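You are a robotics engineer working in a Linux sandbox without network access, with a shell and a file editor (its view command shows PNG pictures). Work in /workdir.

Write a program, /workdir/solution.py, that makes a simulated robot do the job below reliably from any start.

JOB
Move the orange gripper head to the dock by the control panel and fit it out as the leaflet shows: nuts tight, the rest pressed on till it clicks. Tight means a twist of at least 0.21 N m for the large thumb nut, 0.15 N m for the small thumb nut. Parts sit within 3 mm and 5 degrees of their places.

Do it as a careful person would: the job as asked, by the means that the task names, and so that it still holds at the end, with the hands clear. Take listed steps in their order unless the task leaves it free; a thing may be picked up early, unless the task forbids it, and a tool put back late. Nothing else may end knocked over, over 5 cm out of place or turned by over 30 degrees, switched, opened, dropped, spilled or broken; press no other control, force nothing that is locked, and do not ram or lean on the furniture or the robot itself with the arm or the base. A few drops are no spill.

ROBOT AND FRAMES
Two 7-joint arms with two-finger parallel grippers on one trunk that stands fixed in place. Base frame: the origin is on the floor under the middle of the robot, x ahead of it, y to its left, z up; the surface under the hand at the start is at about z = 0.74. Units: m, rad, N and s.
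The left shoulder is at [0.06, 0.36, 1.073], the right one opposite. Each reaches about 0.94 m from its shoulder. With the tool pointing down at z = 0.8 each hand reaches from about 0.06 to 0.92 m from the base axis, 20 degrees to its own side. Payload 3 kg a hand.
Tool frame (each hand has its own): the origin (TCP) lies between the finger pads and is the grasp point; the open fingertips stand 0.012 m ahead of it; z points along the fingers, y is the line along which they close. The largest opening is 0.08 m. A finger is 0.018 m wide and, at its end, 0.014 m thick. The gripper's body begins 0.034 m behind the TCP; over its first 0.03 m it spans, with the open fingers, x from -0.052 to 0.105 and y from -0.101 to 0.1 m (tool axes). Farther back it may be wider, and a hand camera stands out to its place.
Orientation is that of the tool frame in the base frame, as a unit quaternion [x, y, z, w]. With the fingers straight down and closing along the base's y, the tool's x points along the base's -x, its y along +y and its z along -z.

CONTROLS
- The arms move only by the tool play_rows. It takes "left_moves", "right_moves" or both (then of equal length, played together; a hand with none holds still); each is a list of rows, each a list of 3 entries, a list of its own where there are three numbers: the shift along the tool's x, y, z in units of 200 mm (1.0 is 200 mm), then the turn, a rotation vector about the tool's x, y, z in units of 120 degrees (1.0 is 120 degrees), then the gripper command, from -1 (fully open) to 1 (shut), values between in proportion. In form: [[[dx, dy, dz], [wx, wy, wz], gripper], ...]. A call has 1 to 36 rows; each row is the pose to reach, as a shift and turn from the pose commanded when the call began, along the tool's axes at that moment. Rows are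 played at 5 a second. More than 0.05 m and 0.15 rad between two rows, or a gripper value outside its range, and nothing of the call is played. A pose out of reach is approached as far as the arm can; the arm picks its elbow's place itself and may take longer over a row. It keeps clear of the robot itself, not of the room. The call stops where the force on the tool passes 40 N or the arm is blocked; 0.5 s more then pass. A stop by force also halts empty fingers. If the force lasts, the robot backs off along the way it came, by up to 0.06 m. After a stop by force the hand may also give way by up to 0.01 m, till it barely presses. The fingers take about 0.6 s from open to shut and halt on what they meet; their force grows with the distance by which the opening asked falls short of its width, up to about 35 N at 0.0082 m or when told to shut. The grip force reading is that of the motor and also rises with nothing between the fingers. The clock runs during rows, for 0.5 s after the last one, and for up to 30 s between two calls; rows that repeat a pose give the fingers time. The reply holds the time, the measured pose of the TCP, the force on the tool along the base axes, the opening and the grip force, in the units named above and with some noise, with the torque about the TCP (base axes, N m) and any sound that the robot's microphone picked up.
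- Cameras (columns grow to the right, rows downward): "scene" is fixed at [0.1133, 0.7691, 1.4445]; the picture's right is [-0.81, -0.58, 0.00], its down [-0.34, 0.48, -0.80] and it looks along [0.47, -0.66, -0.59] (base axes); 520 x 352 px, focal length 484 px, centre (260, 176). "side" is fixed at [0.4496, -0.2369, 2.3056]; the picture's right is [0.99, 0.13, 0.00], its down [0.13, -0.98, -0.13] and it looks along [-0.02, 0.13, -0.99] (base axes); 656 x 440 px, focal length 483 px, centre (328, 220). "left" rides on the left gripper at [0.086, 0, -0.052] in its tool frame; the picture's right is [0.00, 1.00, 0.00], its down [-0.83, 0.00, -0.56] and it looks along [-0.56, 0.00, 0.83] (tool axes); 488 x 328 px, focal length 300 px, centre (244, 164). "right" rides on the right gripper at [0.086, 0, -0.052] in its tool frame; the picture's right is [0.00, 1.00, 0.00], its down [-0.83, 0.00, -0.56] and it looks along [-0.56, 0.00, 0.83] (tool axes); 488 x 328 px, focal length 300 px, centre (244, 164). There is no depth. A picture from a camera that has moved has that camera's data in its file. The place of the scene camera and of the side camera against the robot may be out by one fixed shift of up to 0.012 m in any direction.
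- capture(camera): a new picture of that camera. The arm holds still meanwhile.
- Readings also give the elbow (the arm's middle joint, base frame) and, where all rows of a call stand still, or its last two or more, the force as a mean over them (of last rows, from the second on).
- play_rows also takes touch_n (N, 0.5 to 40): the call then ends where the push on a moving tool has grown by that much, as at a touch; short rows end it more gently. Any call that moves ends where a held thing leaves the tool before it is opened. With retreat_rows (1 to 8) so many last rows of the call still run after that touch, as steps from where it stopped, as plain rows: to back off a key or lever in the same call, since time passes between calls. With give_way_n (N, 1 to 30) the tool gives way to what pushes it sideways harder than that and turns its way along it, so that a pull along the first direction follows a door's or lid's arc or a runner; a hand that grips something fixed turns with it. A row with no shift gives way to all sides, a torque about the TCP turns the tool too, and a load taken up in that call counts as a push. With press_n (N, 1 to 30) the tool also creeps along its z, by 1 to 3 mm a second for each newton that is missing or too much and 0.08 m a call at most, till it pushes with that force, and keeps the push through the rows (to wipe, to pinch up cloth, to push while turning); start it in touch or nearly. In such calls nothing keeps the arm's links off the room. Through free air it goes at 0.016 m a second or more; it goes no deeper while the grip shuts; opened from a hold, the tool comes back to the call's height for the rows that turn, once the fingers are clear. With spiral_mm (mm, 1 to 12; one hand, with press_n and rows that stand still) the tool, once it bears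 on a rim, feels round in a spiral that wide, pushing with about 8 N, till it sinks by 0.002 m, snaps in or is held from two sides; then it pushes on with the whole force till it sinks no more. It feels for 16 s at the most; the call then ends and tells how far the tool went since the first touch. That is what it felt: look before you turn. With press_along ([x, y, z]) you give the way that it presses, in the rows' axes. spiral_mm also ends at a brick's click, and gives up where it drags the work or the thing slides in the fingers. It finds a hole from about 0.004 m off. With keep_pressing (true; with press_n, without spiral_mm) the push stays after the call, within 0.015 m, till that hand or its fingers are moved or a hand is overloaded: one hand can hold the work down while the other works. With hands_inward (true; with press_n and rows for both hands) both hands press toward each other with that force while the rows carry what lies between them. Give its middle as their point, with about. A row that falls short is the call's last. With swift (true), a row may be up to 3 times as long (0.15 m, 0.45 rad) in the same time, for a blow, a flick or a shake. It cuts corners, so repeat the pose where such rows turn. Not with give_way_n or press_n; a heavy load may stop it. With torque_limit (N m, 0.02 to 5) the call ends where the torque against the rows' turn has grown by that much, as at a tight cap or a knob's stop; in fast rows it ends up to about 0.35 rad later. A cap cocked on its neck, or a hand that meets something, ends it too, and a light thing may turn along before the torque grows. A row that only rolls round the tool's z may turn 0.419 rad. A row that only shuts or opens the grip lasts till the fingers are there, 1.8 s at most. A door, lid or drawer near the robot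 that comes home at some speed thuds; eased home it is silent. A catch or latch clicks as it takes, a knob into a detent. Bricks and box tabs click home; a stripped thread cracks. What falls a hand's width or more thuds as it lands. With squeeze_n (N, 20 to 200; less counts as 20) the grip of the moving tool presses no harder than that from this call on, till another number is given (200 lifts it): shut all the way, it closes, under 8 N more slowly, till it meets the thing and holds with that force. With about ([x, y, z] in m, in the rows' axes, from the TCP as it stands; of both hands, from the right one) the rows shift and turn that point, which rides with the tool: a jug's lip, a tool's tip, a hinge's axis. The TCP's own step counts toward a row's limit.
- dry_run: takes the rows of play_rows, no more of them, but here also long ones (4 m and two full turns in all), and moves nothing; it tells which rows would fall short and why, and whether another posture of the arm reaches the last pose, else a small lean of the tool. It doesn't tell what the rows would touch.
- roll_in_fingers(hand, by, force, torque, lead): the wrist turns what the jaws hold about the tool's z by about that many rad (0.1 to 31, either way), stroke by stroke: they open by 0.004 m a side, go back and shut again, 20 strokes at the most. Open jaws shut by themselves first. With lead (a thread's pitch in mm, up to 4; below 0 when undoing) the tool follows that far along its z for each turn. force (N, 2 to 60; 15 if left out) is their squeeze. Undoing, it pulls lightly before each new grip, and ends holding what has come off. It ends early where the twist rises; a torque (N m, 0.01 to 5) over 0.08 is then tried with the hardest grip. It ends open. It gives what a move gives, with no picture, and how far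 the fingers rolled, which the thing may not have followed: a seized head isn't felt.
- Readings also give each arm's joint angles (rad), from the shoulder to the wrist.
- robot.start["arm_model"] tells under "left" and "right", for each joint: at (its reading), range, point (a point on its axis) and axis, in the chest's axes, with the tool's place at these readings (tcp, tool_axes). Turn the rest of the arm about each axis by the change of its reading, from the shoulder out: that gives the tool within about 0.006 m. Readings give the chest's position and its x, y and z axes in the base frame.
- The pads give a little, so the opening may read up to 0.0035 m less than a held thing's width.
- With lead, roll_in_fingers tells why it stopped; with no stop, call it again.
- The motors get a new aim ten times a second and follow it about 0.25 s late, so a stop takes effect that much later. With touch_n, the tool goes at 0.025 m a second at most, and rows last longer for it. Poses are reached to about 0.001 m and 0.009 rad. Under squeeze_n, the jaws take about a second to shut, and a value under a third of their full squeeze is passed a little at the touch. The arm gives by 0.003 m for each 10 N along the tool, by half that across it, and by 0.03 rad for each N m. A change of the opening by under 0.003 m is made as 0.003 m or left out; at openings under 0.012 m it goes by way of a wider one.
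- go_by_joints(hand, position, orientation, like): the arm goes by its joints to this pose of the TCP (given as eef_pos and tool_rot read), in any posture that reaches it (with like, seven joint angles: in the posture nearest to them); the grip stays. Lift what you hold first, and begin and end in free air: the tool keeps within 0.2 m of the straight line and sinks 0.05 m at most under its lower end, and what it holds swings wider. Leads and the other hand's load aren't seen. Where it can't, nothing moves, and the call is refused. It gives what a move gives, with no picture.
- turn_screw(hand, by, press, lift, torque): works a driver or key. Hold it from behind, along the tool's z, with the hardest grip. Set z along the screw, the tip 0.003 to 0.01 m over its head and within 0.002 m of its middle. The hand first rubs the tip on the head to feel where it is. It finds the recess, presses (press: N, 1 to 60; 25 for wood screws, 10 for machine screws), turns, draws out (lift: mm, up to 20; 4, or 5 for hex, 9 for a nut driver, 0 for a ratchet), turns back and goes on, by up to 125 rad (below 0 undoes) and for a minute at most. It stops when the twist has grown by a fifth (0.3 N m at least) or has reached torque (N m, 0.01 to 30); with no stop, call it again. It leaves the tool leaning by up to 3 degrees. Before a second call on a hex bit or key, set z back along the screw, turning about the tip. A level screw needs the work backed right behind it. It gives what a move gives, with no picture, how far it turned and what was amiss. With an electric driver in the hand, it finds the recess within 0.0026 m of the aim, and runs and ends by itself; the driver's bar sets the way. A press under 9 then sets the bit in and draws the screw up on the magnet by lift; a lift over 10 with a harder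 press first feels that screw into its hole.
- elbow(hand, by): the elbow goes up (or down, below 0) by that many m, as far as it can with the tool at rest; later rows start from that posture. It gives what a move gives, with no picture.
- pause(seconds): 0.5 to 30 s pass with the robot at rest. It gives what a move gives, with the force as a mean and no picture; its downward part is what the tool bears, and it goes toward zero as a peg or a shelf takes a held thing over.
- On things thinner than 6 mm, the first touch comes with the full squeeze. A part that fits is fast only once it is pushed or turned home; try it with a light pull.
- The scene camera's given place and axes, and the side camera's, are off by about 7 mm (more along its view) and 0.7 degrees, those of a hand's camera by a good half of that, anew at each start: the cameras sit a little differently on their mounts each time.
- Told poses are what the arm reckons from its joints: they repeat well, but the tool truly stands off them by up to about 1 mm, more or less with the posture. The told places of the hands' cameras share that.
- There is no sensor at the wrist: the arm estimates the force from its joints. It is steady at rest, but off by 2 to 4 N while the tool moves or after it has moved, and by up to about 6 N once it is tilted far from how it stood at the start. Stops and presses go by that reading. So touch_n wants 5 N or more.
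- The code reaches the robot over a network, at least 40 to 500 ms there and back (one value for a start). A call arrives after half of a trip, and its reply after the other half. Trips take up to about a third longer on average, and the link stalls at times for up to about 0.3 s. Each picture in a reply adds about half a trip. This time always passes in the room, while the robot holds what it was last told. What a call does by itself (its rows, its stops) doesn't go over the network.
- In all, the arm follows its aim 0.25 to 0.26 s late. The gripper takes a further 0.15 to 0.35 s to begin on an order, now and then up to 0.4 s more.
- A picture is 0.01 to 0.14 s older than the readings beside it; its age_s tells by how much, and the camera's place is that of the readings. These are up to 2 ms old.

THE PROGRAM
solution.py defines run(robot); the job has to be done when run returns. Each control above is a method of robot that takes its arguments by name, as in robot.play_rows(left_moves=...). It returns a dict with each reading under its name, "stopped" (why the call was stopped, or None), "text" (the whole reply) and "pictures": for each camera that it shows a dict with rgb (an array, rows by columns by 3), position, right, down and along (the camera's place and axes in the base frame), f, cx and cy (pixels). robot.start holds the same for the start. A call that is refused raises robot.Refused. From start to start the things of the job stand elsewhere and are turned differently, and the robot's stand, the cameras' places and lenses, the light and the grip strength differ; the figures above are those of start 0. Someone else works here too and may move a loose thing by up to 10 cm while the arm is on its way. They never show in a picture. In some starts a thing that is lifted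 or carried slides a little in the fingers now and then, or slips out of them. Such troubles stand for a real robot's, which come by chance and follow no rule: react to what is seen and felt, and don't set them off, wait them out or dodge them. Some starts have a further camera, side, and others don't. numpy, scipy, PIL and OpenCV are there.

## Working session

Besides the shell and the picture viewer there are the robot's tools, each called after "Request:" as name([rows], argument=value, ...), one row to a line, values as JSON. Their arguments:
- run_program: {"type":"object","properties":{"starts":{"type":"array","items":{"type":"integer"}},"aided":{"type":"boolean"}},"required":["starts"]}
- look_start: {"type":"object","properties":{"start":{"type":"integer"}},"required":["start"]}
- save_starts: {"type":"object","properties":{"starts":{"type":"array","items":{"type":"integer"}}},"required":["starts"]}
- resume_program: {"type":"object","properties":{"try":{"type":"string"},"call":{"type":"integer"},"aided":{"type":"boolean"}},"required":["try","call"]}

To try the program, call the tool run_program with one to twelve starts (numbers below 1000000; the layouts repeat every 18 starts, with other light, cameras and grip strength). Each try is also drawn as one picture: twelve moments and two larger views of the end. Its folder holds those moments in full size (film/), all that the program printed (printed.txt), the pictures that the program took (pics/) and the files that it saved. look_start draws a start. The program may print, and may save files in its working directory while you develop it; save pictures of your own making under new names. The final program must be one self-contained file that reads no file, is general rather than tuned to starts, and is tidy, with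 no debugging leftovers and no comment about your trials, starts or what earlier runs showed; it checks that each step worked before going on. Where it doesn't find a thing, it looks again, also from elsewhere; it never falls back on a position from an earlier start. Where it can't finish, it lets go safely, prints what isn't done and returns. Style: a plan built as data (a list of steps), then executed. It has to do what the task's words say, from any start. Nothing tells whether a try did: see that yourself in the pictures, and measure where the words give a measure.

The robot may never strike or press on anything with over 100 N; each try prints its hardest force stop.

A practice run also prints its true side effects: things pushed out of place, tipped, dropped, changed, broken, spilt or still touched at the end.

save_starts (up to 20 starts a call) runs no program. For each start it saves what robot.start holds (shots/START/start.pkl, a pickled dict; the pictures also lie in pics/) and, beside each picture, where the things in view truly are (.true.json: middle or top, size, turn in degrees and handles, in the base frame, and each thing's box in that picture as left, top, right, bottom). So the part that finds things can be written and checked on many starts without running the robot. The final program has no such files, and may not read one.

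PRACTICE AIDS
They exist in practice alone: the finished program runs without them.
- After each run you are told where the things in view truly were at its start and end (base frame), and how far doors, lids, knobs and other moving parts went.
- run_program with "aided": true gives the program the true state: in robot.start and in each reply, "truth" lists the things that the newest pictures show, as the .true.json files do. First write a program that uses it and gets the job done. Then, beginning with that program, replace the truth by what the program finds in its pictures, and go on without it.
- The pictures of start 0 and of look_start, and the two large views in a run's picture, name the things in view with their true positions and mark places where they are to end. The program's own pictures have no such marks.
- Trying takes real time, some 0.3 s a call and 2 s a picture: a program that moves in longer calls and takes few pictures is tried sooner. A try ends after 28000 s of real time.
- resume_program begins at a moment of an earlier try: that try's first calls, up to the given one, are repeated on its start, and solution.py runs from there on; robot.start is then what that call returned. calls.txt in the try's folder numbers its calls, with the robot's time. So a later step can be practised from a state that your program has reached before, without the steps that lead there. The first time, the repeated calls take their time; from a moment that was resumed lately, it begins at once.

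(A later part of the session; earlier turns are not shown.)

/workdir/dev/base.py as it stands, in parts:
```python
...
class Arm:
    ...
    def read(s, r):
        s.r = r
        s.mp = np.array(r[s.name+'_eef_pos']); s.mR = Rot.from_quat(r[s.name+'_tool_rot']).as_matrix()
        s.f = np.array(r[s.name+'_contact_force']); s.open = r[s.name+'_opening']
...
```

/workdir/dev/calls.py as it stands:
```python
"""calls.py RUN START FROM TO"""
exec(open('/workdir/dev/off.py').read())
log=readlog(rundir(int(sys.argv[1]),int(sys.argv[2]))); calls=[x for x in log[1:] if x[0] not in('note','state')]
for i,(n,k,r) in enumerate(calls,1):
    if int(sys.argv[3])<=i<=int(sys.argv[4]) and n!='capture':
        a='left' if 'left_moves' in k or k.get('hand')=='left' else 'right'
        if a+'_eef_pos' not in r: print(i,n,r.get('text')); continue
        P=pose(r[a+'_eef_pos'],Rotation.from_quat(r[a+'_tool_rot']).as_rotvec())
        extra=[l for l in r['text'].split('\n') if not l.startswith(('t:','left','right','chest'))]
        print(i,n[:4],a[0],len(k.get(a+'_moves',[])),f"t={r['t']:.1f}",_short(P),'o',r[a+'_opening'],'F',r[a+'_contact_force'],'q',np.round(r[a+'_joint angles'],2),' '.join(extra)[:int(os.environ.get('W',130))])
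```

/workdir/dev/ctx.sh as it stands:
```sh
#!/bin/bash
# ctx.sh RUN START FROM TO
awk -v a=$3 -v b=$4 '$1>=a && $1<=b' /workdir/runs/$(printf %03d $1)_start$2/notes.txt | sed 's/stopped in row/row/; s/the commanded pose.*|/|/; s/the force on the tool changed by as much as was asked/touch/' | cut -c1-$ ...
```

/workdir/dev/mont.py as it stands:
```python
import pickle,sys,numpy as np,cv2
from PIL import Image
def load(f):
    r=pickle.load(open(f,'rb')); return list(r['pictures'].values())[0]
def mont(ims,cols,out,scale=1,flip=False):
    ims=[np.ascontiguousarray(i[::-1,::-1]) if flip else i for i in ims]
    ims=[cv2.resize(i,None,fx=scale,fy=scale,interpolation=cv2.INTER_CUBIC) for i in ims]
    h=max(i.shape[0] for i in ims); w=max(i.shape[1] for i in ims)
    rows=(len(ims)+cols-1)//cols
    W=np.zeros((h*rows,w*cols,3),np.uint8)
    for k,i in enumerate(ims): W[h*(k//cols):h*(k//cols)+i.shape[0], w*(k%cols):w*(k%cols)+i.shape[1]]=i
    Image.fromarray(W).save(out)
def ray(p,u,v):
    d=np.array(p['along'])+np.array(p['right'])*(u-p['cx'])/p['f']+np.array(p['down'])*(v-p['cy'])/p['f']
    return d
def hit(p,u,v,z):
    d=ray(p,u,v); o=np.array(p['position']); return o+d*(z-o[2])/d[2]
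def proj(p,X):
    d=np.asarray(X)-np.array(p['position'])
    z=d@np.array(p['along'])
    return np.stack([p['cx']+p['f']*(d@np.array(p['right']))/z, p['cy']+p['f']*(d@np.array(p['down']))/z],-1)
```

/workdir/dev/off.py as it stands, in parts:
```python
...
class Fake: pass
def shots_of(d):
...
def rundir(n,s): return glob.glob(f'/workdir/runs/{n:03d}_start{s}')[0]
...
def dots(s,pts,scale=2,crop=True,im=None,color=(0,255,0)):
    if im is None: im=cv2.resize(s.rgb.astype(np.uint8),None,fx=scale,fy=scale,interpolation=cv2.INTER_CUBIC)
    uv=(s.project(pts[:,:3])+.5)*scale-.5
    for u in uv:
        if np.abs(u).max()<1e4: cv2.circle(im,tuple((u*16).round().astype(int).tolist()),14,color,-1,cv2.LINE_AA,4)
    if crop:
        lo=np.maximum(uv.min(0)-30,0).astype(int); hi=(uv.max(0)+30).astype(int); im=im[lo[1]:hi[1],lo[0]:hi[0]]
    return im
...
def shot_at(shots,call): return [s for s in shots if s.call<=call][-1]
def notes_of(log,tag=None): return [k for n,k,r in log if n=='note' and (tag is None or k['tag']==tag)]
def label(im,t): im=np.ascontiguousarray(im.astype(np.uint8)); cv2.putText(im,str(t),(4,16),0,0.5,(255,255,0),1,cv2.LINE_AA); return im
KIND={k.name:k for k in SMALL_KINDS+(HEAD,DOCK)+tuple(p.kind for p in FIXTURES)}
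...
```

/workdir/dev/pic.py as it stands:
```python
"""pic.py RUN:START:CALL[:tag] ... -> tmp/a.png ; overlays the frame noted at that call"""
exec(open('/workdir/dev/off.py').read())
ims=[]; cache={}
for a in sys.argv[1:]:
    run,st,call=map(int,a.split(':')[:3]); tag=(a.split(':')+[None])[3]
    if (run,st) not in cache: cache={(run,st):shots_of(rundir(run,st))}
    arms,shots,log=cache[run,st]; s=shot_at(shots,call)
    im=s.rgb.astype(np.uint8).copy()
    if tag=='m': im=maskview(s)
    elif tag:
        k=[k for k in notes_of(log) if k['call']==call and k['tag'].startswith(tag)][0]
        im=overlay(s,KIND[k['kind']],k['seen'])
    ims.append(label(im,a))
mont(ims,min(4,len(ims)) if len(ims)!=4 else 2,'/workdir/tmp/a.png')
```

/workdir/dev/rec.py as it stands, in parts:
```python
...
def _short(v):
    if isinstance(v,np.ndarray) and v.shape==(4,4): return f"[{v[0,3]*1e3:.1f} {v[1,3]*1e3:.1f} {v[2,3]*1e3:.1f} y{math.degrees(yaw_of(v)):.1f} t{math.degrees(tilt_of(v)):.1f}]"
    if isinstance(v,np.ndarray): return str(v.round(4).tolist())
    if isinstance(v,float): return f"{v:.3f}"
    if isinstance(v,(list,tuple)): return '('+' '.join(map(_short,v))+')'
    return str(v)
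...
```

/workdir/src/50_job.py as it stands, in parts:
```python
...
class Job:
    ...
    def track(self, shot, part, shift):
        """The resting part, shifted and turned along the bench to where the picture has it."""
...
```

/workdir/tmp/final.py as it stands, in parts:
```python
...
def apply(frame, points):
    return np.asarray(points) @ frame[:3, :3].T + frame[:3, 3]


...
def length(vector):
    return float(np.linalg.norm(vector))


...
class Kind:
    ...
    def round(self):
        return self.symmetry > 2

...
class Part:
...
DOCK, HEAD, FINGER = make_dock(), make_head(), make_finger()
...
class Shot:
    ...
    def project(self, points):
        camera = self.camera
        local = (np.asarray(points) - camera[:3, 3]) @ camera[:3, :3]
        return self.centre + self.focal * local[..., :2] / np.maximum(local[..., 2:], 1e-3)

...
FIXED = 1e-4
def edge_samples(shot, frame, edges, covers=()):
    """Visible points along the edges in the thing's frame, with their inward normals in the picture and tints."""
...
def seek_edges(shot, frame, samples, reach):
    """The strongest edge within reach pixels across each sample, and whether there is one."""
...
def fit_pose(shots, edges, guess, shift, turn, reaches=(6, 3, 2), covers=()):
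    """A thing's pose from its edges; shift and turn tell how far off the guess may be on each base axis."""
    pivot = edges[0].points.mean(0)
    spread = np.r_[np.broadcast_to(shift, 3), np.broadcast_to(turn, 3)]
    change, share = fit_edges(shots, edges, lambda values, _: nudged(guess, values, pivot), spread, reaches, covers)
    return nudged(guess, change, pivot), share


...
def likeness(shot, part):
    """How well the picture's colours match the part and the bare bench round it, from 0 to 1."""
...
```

View /workdir/runs/022_start212/film.png

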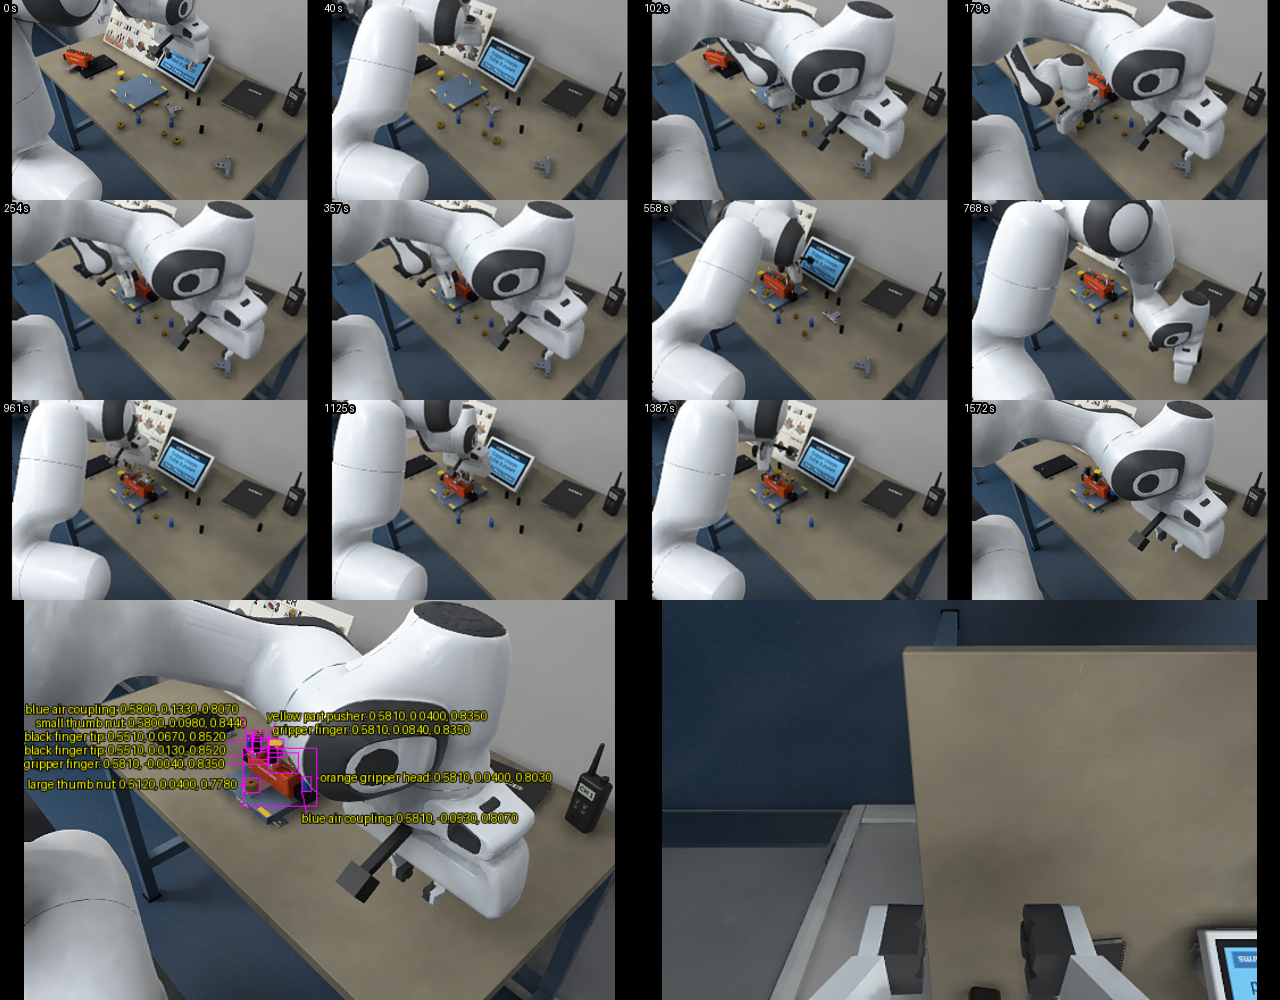

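```bash
cd /workdir; for d in runs/022_start*; do echo "== $d"; grep -E "left the tool|trouble|thud|crack" $d/notes.txt | sed 's/stopped in row/row/' | cut -c1-150; done; ls shots | head -50; ls shots/1 shots/1/pics
```

```text
== runs/022_start206
351 t=763 trouble: what=the gripper finger is not between the fingers
    615 play_rows: row 14 (right hand): the held thing left the tool; the commanded pose is now the measured one | thud
615 t=1341 trouble: what=the hand was stopped on its way
== runs/022_start207
    652 play_rows: row 6 (left hand): the held thing left the tool; the commanded pose is now the measured one | 
652 t=1356 trouble: what=the hand was stopped on its way
== runs/022_start208
== runs/022_start209
    611 play_rows: row 10 (right hand): the held thing left the tool; the commanded pose is now the measured one | thud
611 t=1285 trouble: what=the hand was stopped on its way
== runs/022_start210
    60 play_rows: row 5 (left hand): the held thing left the tool; the commanded pose is now the measured one | 
60 t=113 trouble: what=the hand was stopped on its way
220 t=487 trouble: what=the large thumb nut is not between the fingers
    432 play_rows: row 5 (left hand): the held thing left the tool; the commanded pose is now the measured one | 
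432 t=962 trouble: what=the hand was stopped on its way
    593 play_rows: row 5 (right hand): the held thing left the tool; the commanded pose is now the measured one | 
593 t=1285 trouble: what=the hand was stopped on its way
    837 play_rows: row 11 (right hand): the held thing left the tool; the commanded pose is now the measured one | thud
837 t=1792 trouble: what=the hand was stopped on its way
== runs/022_start211
381 t=854 trouble: what=the small thumb nut does not sit in the fingers as it should
== runs/022_start212
== runs/022_start214
== runs/022_start218
197 t=425 trouble: what=the large thumb nut is not between the fingers
    227 play_rows: row 9 (right hand): the held thing left the tool; the commanded pose is now the measured one | 
227 t=486 trouble: what=the hand was stopped on its way
437 t=987 trouble: what=the gripper finger could not be got at
== runs/022_start219
651 t=1337 trouble: what=the blue air coupling is not between the fingers
== runs/022_start220
== runs/022_start223
0
1
10
11
12
13
14
15
16
17
2
3
4
5
6
7
8
9
shots/1:
pics
start.pkl

shots/1/pics:
000_left.json
000_left.png
000_left.true.json
000_right.json
000_right.png
000_right.true.json
000_scene.json
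000_scene.png
000_scene.true.json
000_side.json
000_side.png
000_side.true.json
```

```bash
cd /workdir; sed -n 1,75p dev/state.py; cat dev/b.sh; W=260 dev/ctx.sh 22 218 405 437; W=260 dev/ctx.sh 22 211 372 400
```

```text
"""state.py RUN START CALL -> tmp/state.py, to be appended to the build"""
exec(open('/workdir/dev/off.py').read())
import base64,zlib
log=readlog(rundir(int(sys.argv[1]),int(sys.argv[2])))
st=[r for n,k,r in log if n=='state' and k['call']==int(sys.argv[3])][-1]
open('/workdir/tmp/state.py','w').write('\nSTATE=%r\n'%base64.b64encode(zlib.compress(pickle.dumps(st))).decode())
#!/bin/bash
cd /workdir; cat src/*.py dev/rec.py "$@" > solution.py; python3 -m py_compile solution.py && echo built
405 t=922 gripped: kind=gripper finger held=[-5.1 -0.0 14.6 y-179.9 t0.2] opening=0.022
408 t=930 in hand: kind=gripper finger change=[-0.0001, 0.0003, -0.001] share=0.976 held=[-5.1 -0.0 14.6 y-179.9 t0.2] seen=[631.2 95.9 854.5 y-89.4 t3.8]
408 t=930 base: kind=orange gripper head was=[631.5 139.6 760.2 y90.5 t0.0] seen=[630.9 139.6 760.4 y90.5 t0.1] share=0.745
413 t=938 lowered: kind=gripper finger tool=[631.5 90.4 836.8 y90.6 t3.5] at=[631.4 90.8 836.8 y90.7 t3.9] seat=[631.3 95.8 821.5 y-89.5 t0.1]
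416 t=940 seated: kind=gripper finger was=[631.3 95.8 821.5 y-89.5 t0.1] seen=[631.3 93.8 821.5 y-89.6 t0.3] share=0.926
416 t=940 relay: kind=gripper finger arm=right cost=0.099 at=[756.5 -306.4 740.0 y-2.2 t0.0] to=[530.0 -130.0 740.0 y60.0 t0.0]
418 t=944 hover: kind=gripper finger was=[756.5 -306.4 740.0 y-2.2 t0.0] seen=(([755.6 -305.7 740.0 y-1.8 t0.0] 0.909))
421 t=951 close: kind=gripper finger was=[755.6 -305.7 740.0 y-1.8 t0.0] seen=[758.1 -306.0 740.0 y-1.9 t0.0] share=0.702
423 t=954 gripped: kind=gripper finger held=[4.8 0.1 14.6 y0.2 t0.2] opening=0.022
425 t=958 in hand: kind=gripper finger change=[-0.0005, -0.001, 0.0007] share=1.000 held=[4.8 0.1 14.6 y0.2 t0.2] seen=[529.7 -131.0 785.8 y59.3 t0.7]
    427 play_rows: row 9 (right hand): touch; | 
427 t=962 put: kind=gripper finger tool=[532.9 -124.8 753.8 y60.5 t0.4] at=[533.1 -124.3 754.8 y60.7 t0.6] joints=[0.276, 0.565, 0.154, 2.246, -0.274, 0.342, -0.396]
429 t=965 move: kind=gripper finger arm=left cost=0.667 at=[530.3 -129.5 740.0 y60.0 t0.0] to=[631.1 183.6 821.2 y90.5 t0.0]
433 t=978 hover: kind=gripper finger was=[530.3 -129.5 740.0 y60.0 t0.0] seen=(([527.5 -134.1 740.0 y60.4 t0.0] 1.000))
    435 play_rows: row 18 (left hand): touch; | 
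437 t=987 trouble: what=the gripper finger could not be got at
374 t=843 close: kind=small thumb nut was=[461.1 -200.9 740.0 y-0.0 t0.0] seen=[459.7 -201.8 740.0 y-0.0 t0.0] share=0.879
379 t=848 gripped: kind=small thumb nut held=[-0.1 0.0 19.0 y-104.7 t0.2] opening=0.020
381 t=854 in hand: kind=small thumb nut change=[-0.0007, 0.0, 0.0016] share=0.379 held=[-0.1 0.0 19.0 y-104.7 t0.2] seen=[580.3 48.8 857.4 y30.0 t0.4]
381 t=854 trouble: what=the small thumb nut does not sit in the fingers as it should
384 t=859 in hand: kind=small thumb nut change=[0.0001, -0.0005, -0.0004] share=1.000 held=[-0.1 0.0 19.0 y-104.7 t0.2] seen=[430.5 49.2 784.4 y30.1 t0.2]
386 t=863 put: kind=small thumb nut tool=[429.9 50.6 759.4 y-74.7 t0.2] at=[429.4 50.7 758.9 y-74.6 t0.5] joints=[0.564, 0.476, 0.105, 2.409, -0.162, 0.269, -0.489]
388 t=866 move: kind=small thumb nut arm=right cost=0.288 at=[430.2 -126.0 740.0 y-0.0 t0.0] to=[580.6 48.6 835.1 y90.1 t0.0]
391 t=872 hover: kind=small thumb nut was=[430.2 -126.0 740.0 y-0.0 t0.0] seen=(([430.1 -128.7 740.0 y0.0 t0.0] 1.000))
394 t=878 close: kind=small thumb nut was=[430.1 -128.7 740.0 y0.0 t0.0] seen=[431.0 -129.3 740.0 y-0.0 t0.0] share=0.844
399 t=884 gripped: kind=small thumb nut held=[0.8 0.1 19.2 y75.5 t0.5] opening=0.020
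```

```bash
cd /workdir; for e in "206 344 363" "210 213 232" "218 190 210" "219 644 663"; do set -- $e; echo "=== $e"; W=190 dev/ctx.sh 22 $1 $2 $3 | grep -v identify; done; grep -h calib runs/022_start218/notes.txt | cut -c1-250; python3 dev/calls.py 22 218 430 438; python3 dev/pic.py 22:218:433:m 22:211:381:m
```

```text
=== 206 344 363
344 t=751 seated: kind=gripper finger was=[629.5 -3.8 821.2 y-90.1 t0.0] seen=[629.5 -4.5 821.2 y-90.1 t0.2] share=0.982
344 t=751 relay: kind=gripper finger arm=right cost=0.680 at=[752.2 -134.8 740.0 y-157.1 t0.0] to=[470.0 -90.0 740.0 y-150.0 t0.0]
346 t=754 hover: kind=gripper finger was=[752.2 -134.8 740.0 y-157.1 t0.0] seen=()
346 t=754 tracked: kind=gripper finger seen=[751.7 -135.4 740.0 y-157.0 t0.0] share=0.992
349 t=760 close: kind=gripper finger was=[751.7 -135.4 740.0 y-157.0 t0.0] seen=[749.7 -135.1 740.0 y-155.6 t0.0] share=0.000
351 t=763 trouble: what=the gripper finger is not between the fingers
361 t=778 examined: kind=gripper finger near=[0.7517, -0.1354, 0.755] seen=[773.7 -226.5 740.0 y-174.3 t0.0] up=1.000 score=0.657
=== 210 213 232
215 t=479 hover: kind=large thumb nut was=[413.7 -40.5 740.0 y0.0 t0.0] seen=(([412.9 -41.6 740.0 y-0.0 t0.0] 0.956))
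218 t=485 close: kind=large thumb nut was=[412.9 -41.6 740.0 y-0.0 t0.0] seen=[412.9 -41.6 740.0 y-0.0 t0.0] share=0.000
220 t=487 trouble: what=the large thumb nut is not between the fingers
231 t=505 examined: kind=large thumb nut near=[0.4129, -0.0416, 0.755] seen=[396.4 -109.4 740.0 y165.4 t0.0] up=1.000 score=0.862
231 t=505 move: kind=large thumb nut arm=right cost=0.646 at=[396.4 -109.4 740.0 y165.4 t0.0] to=[648.5 -58.0 768.1 y89.8 t0.0]
=== 218 190 210
192 t=415 hover: kind=large thumb nut was=[594.0 -231.3 740.0 y-0.0 t0.0] seen=(([590.9 -228.2 740.0 y0.0 t0.0] 0.955))
195 t=422 close: kind=large thumb nut was=[590.9 -228.2 740.0 y0.0 t0.0] seen=[590.9 -228.2 740.0 y0.0 t0.0] share=0.000
197 t=425 trouble: what=the large thumb nut is not between the fingers
208 t=444 examined: kind=large thumb nut near=[0.5909, -0.2282, 0.755] seen=[554.9 -276.4 764.5 y-24.0 t3.9] up=-0.998 score=0.697
=== 219 644 663
644 t=1326 seated: kind=black finger tip was=[450.5 111.8 835.3 y-89.6 t0.0] seen=[450.5 112.3 835.1 y-89.6 t0.0] share=0.915
644 t=1326 move: kind=blue air coupling arm=right cost=1.523 at=[621.5 -213.2 740.0 y-0.0 t0.0] to=[479.3 47.3 789.9 y89.9 t0.0]
646 t=1329 hover: kind=blue air coupling was=[621.5 -213.2 740.0 y-0.0 t0.0] seen=(([620.9 -211.7 740.0 y-0.0 t0.0] 0.956))
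649 t=1334 close: kind=blue air coupling was=[620.9 -211.7 740.0 y-0.0 t0.0] seen=[620.9 -211.7 740.0 y-0.0 t0.0] share=0.000
651 t=1337 trouble: what=the blue air coupling is not between the fingers
659 t=1359 examined: kind=blue air coupling near=[0.6209, -0.2117, 0.755] seen=[682.5 -249.0 740.0 y-15.9 t0.0] up=1.000 score=0.917
659 t=1359 relay: kind=blue air coupling arm=left cost=2.357 at=[627.8 63.3 740.0 y0.0 t0.0] to=[550.0 -110.0 740.0 y-0.0 t0.0]
663 t=1380 hover: kind=blue air coupling was=[627.8 63.3 740.0 y0.0 t0.0] seen=(([626.3 62.2 740.0 y0.0 t0.0] 0.944))
17 t=23 calibrated: arm=left mount=[-3.1 -4.5 1.6 y-0.3 t0.1] dock=[630.7 139.4 760.2 y0.1 t0.0] share=0.985
41 t=60 calibrated: arm=right mount=[-3.3 -4.2 -3.5 y-0.0 t0.6] dock=[630.8 140.1 760.3 y-0.1 t0.0] share=0.979
430 play r 19 t=970.0 [359.2 -499.7 1050.2 y0.0 t0.5] o 0.0378 F [-1.4, 1.7, 0.8] q [-0.32 -0.68 -0.12  2.75 -0.07  1.06 -0.38] 
431 play l 25 t=975.9 [534.2 -123.9 843.0 y-119.8 t0.1] o 0.0371 F [-0.4, 0.3, -0.1] q [ 0.16  0.87  0.76  1.65 -0.72  0.93 -0.89] 
432 elbo l 0 t=977.9 [534.1 -124.6 843.7 y-119.8 t0.1] o 0.0371 F [-1.8, -0.1, -2.0] q [ 0.77  0.68  0.03  1.69 -0.03  0.78 -1.28] 
434 play l 1 t=979.5 [530.9 -128.5 844.1 y-119.8 t0.1] o 0.0371 F [0.9, -0.6, -2.1] q [ 0.77  0.68  0.04  1.68 -0.03  0.78 -1.27] 
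435 play l 18 t=984.0 [530.4 -130.4 766.4 y-119.3 t0.1] o 0.0371 F [-0.4, 0.1, -0.7] q [ 0.77  0.83  0.04  1.64 -0.05  0.67 -1.25] stopped in row 18 (left hand): the force on the tool changed by as much as was asked; the commanded pose now lies on the row's lin
436 play l 1 t=985.0 [530.4 -130.5 766.8 y-119.3 t0.1] o 0.0371 F [-0.3, 0.2, -0.8] q [ 0.77  0.83  0.04  1.64 -0.05  0.67 -1.25] 
437 play l 4 t=986.6 [528.8 -128.9 844.2 y-119.7 t0.1] o 0.0371 F [0.7, 2.1, -0.9] q [ 0.76  0.68  0.06  1.69 -0.05  0.77 -1.25] 
438 play l 24 t=992.3 [358.3 498.4 1051.0 y0.1 t0.2] o 0.0371 F [0.7, 0.0, -0.8] q [-0.05 -0.73 -0.37  2.75 -0.27  1.1  -0.2 ] 
```

View /workdir/tmp/a.png

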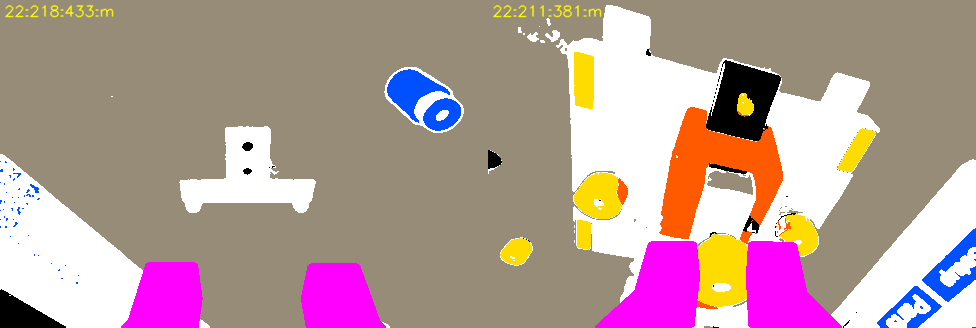

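```bash
cd /workdir; cat dev/pic.py dev/off.py; cat dev/rec.py
```

```text
"""pic.py RUN:START:CALL[:tag] ... -> tmp/a.png ; overlays the frame noted at that call"""
exec(open('/workdir/dev/off.py').read())
ims=[]; cache={}
for a in sys.argv[1:]:
    run,st,call=map(int,a.split(':')[:3]); tag=(a.split(':')+[None])[3]
    if (run,st) not in cache: cache={(run,st):shots_of(rundir(run,st))}
    arms,shots,log=cache[run,st]; s=shot_at(shots,call)
    im=s.rgb.astype(np.uint8).copy()
    if tag=='m': im=maskview(s)
    elif tag:
        k=[k for k in notes_of(log) if k['call']==call and k['tag'].startswith(tag)][0]
        im=overlay(s,KIND[k['kind']],k['seen'])
    ims.append(label(im,a))
mont(ims,min(4,len(ims)) if len(ims)!=4 else 2,'/workdir/tmp/a.png')
"""offline helpers: load the sources, replay logs"""
import glob,pickle,sys,os,json,time
sys.path.insert(0,'/workdir/dev')
from mont import mont
for _f in sorted(glob.glob('/workdir/src/*.py'))+['/workdir/dev/rec.py']: exec(compile(open(_f).read(),_f,'exec'))
np.set_printoptions(precision=4,suppress=True,linewidth=170)
def readlog(d):
    out=[]
    with open(d+'/log.pkl','rb') as f:
        while True:
            try: out.append(pickle.load(f))
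            except (EOFError,pickle.UnpicklingError): return out
class Fake: pass
def shots_of(d):
    log=readlog(d); rb=Fake(); rb.start=log[0][2]
    arms={n:Arm(rb,n) for n in('left','right')}; shots=[]
    i=0
    for name,kw,r in log[1:]:
        if name not in('note','state','mount'): i+=1
        if name=='note' and kw['tag']=='calibrated': arms[kw['arm']].mount=kw['mount']
        elif name=='note' and kw['tag']=='tones': arms[kw['arm']].bench_tones=kw['tones']
        elif name=='state':
            for a,x in zip(arms.values(),r['arms']): a.mount,a.bench_tones=x[:2]
        elif name=='capture' and kw['camera'] in arms:
            s=Shot(r['pictures'][kw['camera']],arms[kw['camera']]); s.call=i; s.truth=r.get('truth'); shots.append(s)
        elif name=='mount': arms[kw['arm']].mount=r
        elif isinstance(r,dict) and 'left_eef_pos' in r:
            for a in arms.values(): a.note(r)
    return arms,shots,log
def truth_of(start):
    things={}
    for f in glob.glob(f'/workdir/shots/{start%18}/pics/*.true.json'):
        for x in json.load(open(f))['things']: things[(x['name'],tuple(x['centre']))]=x
    return list(things.values())
def rundir(n,s): return glob.glob(f'/workdir/runs/{n:03d}_start{s}')[0]
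SV=lambda s: rundir(6 if s<24 else 7,s)
def dots(s,pts,scale=2,crop=True,im=None,color=(0,255,0)):
    if im is None: im=cv2.resize(s.rgb.astype(np.uint8),None,fx=scale,fy=scale,interpolation=cv2.INTER_CUBIC)
    uv=(s.project(pts[:,:3])+.5)*scale-.5
    for u in uv:
        if np.abs(u).max()<1e4: cv2.circle(im,tuple((u*16).round().astype(int).tolist()),14,color,-1,cv2.LINE_AA,4)
    if crop:
        lo=np.maximum(uv.min(0)-30,0).astype(int); hi=(uv.max(0)+30).astype(int); im=im[lo[1]:hi[1],lo[0]:hi[0]]
    return im
def maskview(s):
    im=np.full(s.rgb.shape,(255,0,255),np.uint8)
    for n,c in (('bench',(150,140,120)),('any',(255,255,255)),('yellow',(255,220,0)),('orange',(255,90,0)),('blue',(0,80,255)),('black',(0,0,0))): im[s.masks[n]>0]=c
    return im
def shot_at(shots,call): return [s for s in shots if s.call<=call][-1]
def notes_of(log,tag=None): return [k for n,k,r in log if n=='note' and (tag is None or k['tag']==tag)]
def label(im,t): im=np.ascontiguousarray(im.astype(np.uint8)); cv2.putText(im,str(t),(4,16),0,0.5,(255,255,0),1,cv2.LINE_AA); return im
KIND={k.name:k for k in SMALL_KINDS+(HEAD,DOCK)+tuple(p.kind for p in FIXTURES)}
def overlay(s,kind,frame,scale=1): 
    return dots(s,apply(frame,edge_samples(s,frame,kind.edges)[:,:3]),scale,False)


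import pickle as _pk, base64 as _b64, zlib as _zl
_R=None; STATE=None
class Recorder:
    def __init__(s, robot):
        s._r=robot; s.start=robot.start; s.Refused=robot.Refused; s.n=0; s.t=robot.start['t']; s.f=open('log.pkl','wb'); s.txt=open('notes.txt','w')
        _pk.dump(('start',{},robot.start),s.f)
    def __getattr__(s,name):
        fn=getattr(s._r,name)
        def call(**kw):
            try: r=fn(**kw)
            except s.Refused as e:
                note('refused',name=name,why=str(e)[:200]); raise
            s.n+=1; _pk.dump((name,kw,r),s.f); s.f.flush()
            if 't' in r: s.t=r['t']
            if r.get('stopped') or r.get('heard'): s.txt.write(f"    {s.n} {name}: {str(r.get('stopped'))[:110]} | {r.get('heard','')}\n")
            return r
        return call
def dev_begin(robot):
    global _R
    _R=Recorder(robot); return _R
def _short(v):
    if isinstance(v,np.ndarray) and v.shape==(4,4): return f"[{v[0,3]*1e3:.1f} {v[1,3]*1e3:.1f} {v[2,3]*1e3:.1f} y{math.degrees(yaw_of(v)):.1f} t{math.degrees(tilt_of(v)):.1f}]"
    if isinstance(v,np.ndarray): return str(v.round(4).tolist())
    if isinstance(v,float): return f"{v:.3f}"
    if isinstance(v,(list,tuple)): return '('+' '.join(map(_short,v))+')'
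    return str(v)
def note(tag,state=None,**kw):
    if _R is None: return
    if state is not None:
        P=lambda ps:[(p.kind.name,p.frame,p.score) for p in ps]
        st=dict(arms=[(a.mount,a.bench_tones,a.asked_opening,a.load and P([a.load])[0]) for a in state.arms],fixed=P(state.bench.fixed),loose=P(state.bench.loose),free=np.packbits(state.bench.free),bare=state.bench.bare)
        _pk.dump(('state',{'call':_R.n},st),_R.f)
    _pk.dump(('note',dict(kw,tag=tag,call=_R.n),None),_R.f); _R.f.flush()
    _R.txt.write(f"{_R.n} t={_R.t:.0f} {tag}: "+' '.join(f'{k}={_short(v)}' for k,v in kw.items())+'\n'); _R.txt.flush()
    if tag in('trouble','refused','end'): print(_R.n,f't={_R.t:.0f}',tag,*kw.values())
def dev_load(job,st):
    K={k.name:k for k in SMALL_KINDS+(HEAD,DOCK)+tuple(p.kind for p in FIXTURES)}; P=lambda ps:[Part(K[n],f,s) for n,f,s in ps]
    for a,(m,t,o,l) in zip(job.arms,st['arms']): a.mount,a.bench_tones,a.asked_opening,a.load=m,t,o,l and P([l])[0]
    b=job.bench; b.fixed,b.loose=P(st['fixed']),P(st['loose']); b.bare=st['bare']; b.free=np.unpackbits(st['free'])[:b.free.size].reshape(b.free.shape)>0
def dev_resume(job):
    if STATE is None: return False
    dev_load(job,_pk.loads(_zl.decompress(_b64.b64decode(STATE)))); return True
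```

```bash
cd /workdir; cat > tmp/h1.py <<'E'
exec(open('/workdir/dev/off.py').read())
arms,shots,log=shots_of(rundir(22,218))
s=shot_at(shots,433)
k=[k for k in notes_of(log,'hover') if k['call']==433][0]
was=k['was']; seen=k['seen'][0][0]
ims=[]
for f in (was,seen):
    ims.append(dots(s,apply(f,edge_samples(s,f,FINGER.edges)[:,:3]),4,True))
    for shift,reaches in((0.004,(5,3,2)),(0.004,(8,4,2,2))):
        fr,sh=fit_pose([s],FINGER.edges,f,(shift,shift,FIXED),(FIXED,FIXED,0.15),reaches)
        print(_short(f),_short(fr),sh,likeness(s,Part(FINGER,fr)))
h=max(i.shape[0] for i in ims); w=max(i.shape[1] for i in ims)
mont([cv2.copyMakeBorder(i,0,h-i.shape[0],0,w-i.shape[1],0) for i in ims],2,'/workdir/tmp/a.png')
E
python3 tmp/h1.py
```

```text
[530.3 -129.5 740.0 y60.0 t0.0] [529.6 -130.4 740.0 y60.8 t0.0] 0.9924242424242424 0.7838255977496483
[530.3 -129.5 740.0 y60.0 t0.0] [529.6 -130.4 740.0 y60.7 t0.0] 0.9772727272727273 0.7845591337364647
[527.5 -134.1 740.0 y60.4 t0.0] [529.6 -130.4 740.0 y60.5 t0.0] 0.9696969696969697 0.7851518560179978
[527.5 -134.1 740.0 y60.4 t0.0] [529.6 -130.4 740.0 y60.8 t0.0] 0.9924242424242424 0.7840078695896571
```

View /workdir/tmp/a.png

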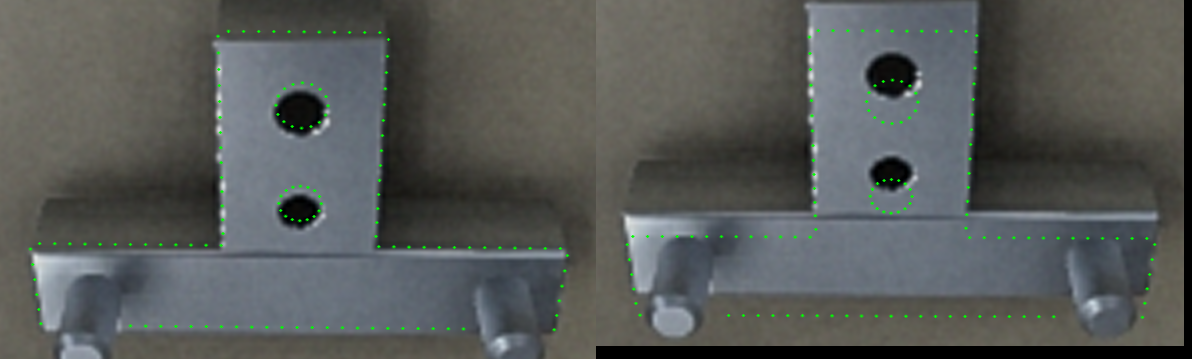

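```bash
cd /workdir; grep -n "def spot" -A20 src/50_job.py; cat > tmp/h2.py <<'E'
exec(open('/workdir/dev/off.py').read())
rows=[]
for d in sorted(glob.glob('/workdir/runs/02[12]_*'))[int(sys.argv[1])::2]:
    arms,shots,log=shots_of(d); ns=notes_of(log)
    rb=Fake(); rb.start=log[0][2]; job=Job(rb)
    for i,k in enumerate(ns):
        if k['tag']!='hover' or not k['seen']: continue
        c=[m for m in ns[i+1:i+4] if m['tag']=='close']
        s=shot_at(shots,k['call']); kind=KIND[k['kind']]
        old=Part(kind,k['seen'][0][0]); was=Part(kind,k['was'])
        a,b=job.track(s,old,0.004),job.track(s,was,0.004)
        ref=Part(kind,c[0]['seen']) if c and c[0]['share']>0.5 else None
        e=lambda p: 1e3*length(p.middle-ref.middle) if ref else np.nan
        rows.append((d[-12:],k['call'],kind.name,e(old),e(a),a.score,e(b),b.score,1e3*length(old.middle-a.middle),1e3*length(a.middle-b.middle)))
    del shots,log
pickle.dump(rows,open(f'/workdir/tmp/h2_{sys.argv[1]}.pkl','wb'))
E
python3 tmp/h2.py 0 & python3 tmp/h2.py 1; wait; python3 - <<'E'
import pickle,numpy as np
rows=sum((pickle.load(open(f'/workdir/tmp/h2_{i}.pkl','rb')) for i in (0,1)),[])
for kind in sorted({r[2] for r in rows}):
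    R=np.array([r[3:] for r in rows if r[2]==kind]); R=R[~np.isnan(R[:,0])]
    best=np.where(R[:,2]>=R[:,4],R[:,1],R[:,3])
    print(f'{kind:22s} n={len(R)}',*(f'{n} {np.median(v):.1f}/{np.percentile(v,95):.1f}/{v.max():.1f}' for n,v in(('old',R[:,0]),('refit',R[:,1]),('was',R[:,3]),('best',best))),'minshare %.2f'%np.maximum(R[:,2],R[:,4]).min())
for r in rows:
    if r[3]>2.5 or r[8]>1.5 or r[9]>1.5 or r[5]<0.6: print(r[:3],np.round(r[3:],2))
E
```

```text
211:    def spot(self, shot, part):
212-        """The loose part as this picture shows it, known by its colours or else by its edges."""
213-        self.bench.take_in([shot])
214-        seen = [other for other in Bench.of_kind(part.kind, self.bench.loose)
215-                if other is not part and apart(other.frame, part.frame) < 0.012]
216-        note("hover", kind=part.kind.name, was=part.frame, seen=[(p.frame, p.score) for p in seen])  #dev
217-        if seen:
218-            return seen[0]
219-        found = self.track(shot, part, 0.004)
220-        note("tracked", kind=part.kind.name, seen=found.frame, share=found.score)  #dev
221-        if found.score < 0.45:
222-            self.lose(part, "is not where it was")
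223-        self.bench.forget(part)
224-        self.bench.loose.append(found)
225-        return found
226-
227-    def grasp_pose(self, arm, part, hold):
228-        cost, tool = Room(self.bench, part).easiest(arm, part, hold, GRIP_PLAY)
229-        if cost == math.inf:
230-            raise Trouble(f"there is no room to grip the {part.kind.name}")
231-        return tool
black finger tip       n=85 old 0.7/1.6/2.1 refit 0.7/1.6/2.1 was 0.7/1.6/2.1 best 0.7/1.6/2.1 minshare 0.74
blue air coupling      n=46 old 1.0/1.7/1.8 refit 1.0/1.7/1.8 was 0.9/1.7/1.8 best 1.0/1.7/1.8 minshare 0.77
gripper finger         n=45 old 1.1/3.0/3.7 refit 1.2/2.3/3.1 was 1.2/2.3/3.1 best 1.2/2.3/3.1 minshare 0.89
large thumb nut        n=41 old 1.5/2.3/3.3 refit 1.5/2.3/3.3 was 1.5/2.3/3.3 best 1.5/2.3/3.3 minshare 0.66
orange gripper head    n=22 old 0.4/1.1/1.5 refit 0.4/1.1/1.5 was 0.4/1.1/1.5 best 0.4/1.1/1.5 minshare 0.92
small thumb nut        n=48 old 1.1/2.4/3.1 refit 1.1/2.4/3.3 was 1.1/2.5/3.3 best 1.1/2.4/3.3 minshare 0.64
yellow part pusher     n=19 old 0.7/1.2/1.7 refit 0.7/1.3/1.7 was 0.7/1.3/1.7 best 0.7/1.3/1.7 minshare 0.93
('021_start108', 366, 'gripper finger') [2.76 3.08 1.   3.07 1.   0.35 0.03]
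('022_start208', 93, 'large thumb nut') [3.34 3.33 1.   3.34 1.   0.01 0.02]
('022_start210', 367, 'gripper finger') [ nan  nan 0.98  nan 0.98 5.56 0.01]
('022_start210', 426, 'small thumb nut') [2.54 2.55 0.73 2.53 0.73 0.02 0.02]
('022_start218', 418, 'gripper finger') [2.53 2.53 0.99 2.52 0.99 0.   0.02]
('022_start218', 433, 'gripper finger') [ nan  nan 0.98  nan 0.98 4.32 0.04]
('022_start218', 482, 'gripper finger') [3.02 2.13 0.98 2.13 0.98 5.07 0.01]
('021_start122', 504, 'small thumb nut') [3.07 3.28 0.93 3.25 0.93 0.37 0.04]
('022_start223', 361, 'gripper finger') [3.72 0.23 0.94 0.23 0.94 3.94 0.  ]
('022_start223', 379, 'gripper finger') [3.53 1.4  0.98 1.41 0.98 4.92 0.01]
```

```bash
cd /workdir; python3 - <<'E'
import re,glob,collections,numpy as np
D=collections.defaultdict(list)
for f in glob.glob('runs/0[12][0-9]_*/notes.txt'):
    if int(f[5:8])<19: continue
    for l in open(f):
        m=re.match(r'(\d+) t=\d+ (in hand|close|seated|base): kind=(.*?) (was|change)=.*share=([\d.]+)',l)
        if m: D[m[2],m[3]].append((float(m[5]),f[5:8]+':'+f[14:-10]+':'+m[1]))
for k in sorted(D):
    v=sorted(D[k]); print(k,len(v),'med %.2f'%v[len(v)//2][0],[(round(a,2),b) for a,b in v if a>0.05][:5])
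E
```

```text
('base', 'gripper finger') 112 med 0.95 [(0.84, '022:209:634'), (0.85, '022:211:696'), (0.85, '022:211:676'), (0.85, '021:114:648'), (0.85, '022:214:625')]
('base', 'orange gripper head') 252 med 0.68 [(0.37, '022:208:416'), (0.41, '020:103:404'), (0.42, '022:220:396'), (0.43, '020:102:443'), (0.44, '021:123:397')]
('close', 'black finger tip') 127 med 1.00 [(0.75, '022:214:602'), (0.76, '022:214:620'), (0.78, '020:106:565'), (0.78, '022:214:674'), (0.8, '021:115:71')]
('close', 'blue air coupling') 74 med 0.88 [(0.6, '020:90:616'), (0.61, '022:207:716'), (0.63, '022:207:741'), (0.65, '020:90:686'), (0.67, '020:97:671')]
('close', 'gripper finger') 79 med 0.90 [(0.4, '022:210:370'), (0.55, '020:90:328'), (0.56, '022:208:367'), (0.57, '021:122:339'), (0.6, '021:108:388')]
('close', 'large thumb nut') 62 med 0.84 [(0.56, '021:113:77'), (0.56, '021:109:83'), (0.59, '022:218:268'), (0.62, '022:214:213'), (0.62, '022:214:88')]
('close', 'orange gripper head') 30 med 0.87 [(0.72, '021:114:72'), (0.81, '020:94:71'), (0.83, '021:123:57'), (0.83, '021:113:56'), (0.83, '022:219:57')]
('close', 'small thumb nut') 72 med 0.87 [(0.62, '022:214:479'), (0.64, '022:214:392'), (0.64, '020:92:416'), (0.71, '022:218:593'), (0.72, '021:123:393')]
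('close', 'yellow part pusher') 33 med 0.88 [(0.53, '020:90:495'), (0.57, '021:123:564'), (0.62, '020:93:483'), (0.67, '020:94:470'), (0.68, '020:92:477')]
('in hand', 'black finger tip') 124 med 1.00 [(0.58, '022:214:678'), (0.6, '021:115:79'), (0.63, '020:94:512'), (0.64, '021:115:692'), (0.66, '022:223:78')]
('in hand', 'blue air coupling') 68 med 0.94 [(0.6, '020:90:594'), (0.6, '020:90:708'), (0.62, '020:90:692'), (0.64, '020:97:678'), (0.64, '020:93:615')]
('in hand', 'gripper finger') 75 med 0.95 [(0.74, '022:220:381'), (0.82, '020:90:333'), (0.83, '020:94:318'), (0.84, '021:108:355'), (0.85, '020:103:323')]
('in hand', 'large thumb nut') 58 med 0.96 [(0.72, '020:103:205'), (0.73, '022:209:76'), (0.82, '021:109:226'), (0.83, '022:218:272'), (0.85, '020:106:97')]
('in hand', 'orange gripper head') 29 med 0.85 [(0.74, '021:114:80'), (0.81, '020:94:75'), (0.82, '021:123:64'), (0.83, '021:113:63'), (0.84, '022:218:62')]
('in hand', 'small thumb nut') 71 med 0.80 [(0.38, '022:211:381'), (0.39, '020:90:415'), (0.43, '020:97:442'), (0.5, '022:214:485'), (0.54, '022:212:505')]
('in hand', 'yellow part pusher') 33 med 0.87 [(0.56, '022:207:558'), (0.64, '020:103:469'), (0.68, '021:109:651'), (0.7, '021:123:571'), (0.7, '022:206:597')]
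('seated', 'black finger tip') 112 med 0.98 [(0.77, '020:90:544'), (0.79, '021:114:674'), (0.81, '020:92:506'), (0.85, '020:90:564'), (0.86, '022:210:786')]
('seated', 'blue air coupling') 59 med 0.97 [(0.66, '021:114:713'), (0.71, '020:106:632'), (0.72, '020:94:599'), (0.72, '020:90:716'), (0.74, '020:93:624')]
('seated', 'gripper finger') 56 med 0.95 [(0.76, '020:103:312'), (0.81, '020:94:326'), (0.88, '020:94:341'), (0.88, '020:97:353'), (0.89, '022:220:371')]
('seated', 'large thumb nut') 56 med 1.00 [(0.91, '022:211:215'), (0.94, '020:97:183'), (0.94, '022:209:315'), (0.94, '022:220:354'), (0.94, '020:93:203')]
('seated', 'orange gripper head') 28 med 0.92 [(0.89, '021:123:69'), (0.9, '020:94:81'), (0.9, '020:97:84'), (0.91, '020:93:72'), (0.91, '021:109:78')]
('seated', 'small thumb nut') 56 med 0.74 [(0.48, '022:220:581'), (0.53, '022:220:497'), (0.53, '022:208:491'), (0.54, '022:207:544'), (0.6, '020:102:578')]
('seated', 'yellow part pusher') 28 med 0.79 [(0.36, '020:103:478'), (0.63, '020:92:487'), (0.68, '020:97:513'), (0.7, '020:102:598'), (0.7, '020:106:503')]
```

```bash
cd /workdir; cat > tmp/h3.py <<'E'
exec(open('/workdir/dev/off.py').read())
ims=[]
for a in sys.argv[1:]:
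    run,st,call=map(int,a.split(':'))
    arms,shots,log=shots_of(rundir(run,st)); s=shot_at(shots,call)
    k=[k for k in notes_of(log,'in hand') if k['call']==call][0]; kind=KIND[k['kind']]; f=k['seen']
    sm=edge_samples(s,f,kind.edges); px,found=seek_edges(s,f,sm,2)
    miss=((s.project(apply(f,sm[:,:3]))-px)*sm[:,3:5]).sum(1); ok=found&(abs(miss)<1.2)
    print(a,len(sm),found.sum(),ok.sum(),np.round(miss[found],1))
    im=cv2.resize(s.rgb.astype(np.uint8),None,fx=4,fy=4,interpolation=cv2.INTER_CUBIC)
    dots(s,apply(f,sm[ok,:3]),4,False,im); dots(s,apply(f,sm[~ok,:3]),4,False,im,(255,0,0))
    ims.append(label(im[860:1312,720:1240].copy(),a))
mont(ims,3,'/workdir/tmp/a.png')
E
python3 tmp/h3.py 22:211:381 20:90:415 20:97:442 22:214:485 22:212:505 22:211:384
```

```text
22:211:381 27 14 11 [ 1.5  0.7  0.2  0.1 -0.3 -0.5 -0.   0.1  1.1  1.9 -1.5  0.6  0.3  0.2]
20:90:415 28 15 11 [ 1.7  0.8  0.2 -0.1 -0.3 -0.2 -0.   0.4  0.9  1.7  1.2  1.5  1.1  1.   0.4]
20:97:442 28 18 12 [ 1.8  0.9  0.2 -0.2 -0.3 -0.5 -0.1  0.   0.7  1.2  1.8 -0.1 -0.1 -0.1 -0.   1.3  1.3  1.3]
22:214:485 27 18 14 [-0.5 -0.5  0.1 -0.  -0.4 -0.3  0.  -0.4  0.2  0.1  0.1  0.3  1.8  2.1  0.5  1.3  2.   0.1]
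22:212:505 28 18 15 [ 1.2  0.7  0.3 -0.1 -0.1 -0.1  0.   0.5  1.1  0.6  0.9  0.1  0.1 -0.1 -0.4  1.7  1.6  1.1]
22:211:384 27 27 27 [-0.  -0.  -0.1 -0.1 -0.   0.  -0.2  0.1  0.1  0.   0.1 -0.3 -0.1 -0.2 -0.1 -0.1 -0.4 -0.3 -1.2 -1.1 -1.1 -0.8 -0.7 -0.4 -0.4 -0.1 -0.1]
```

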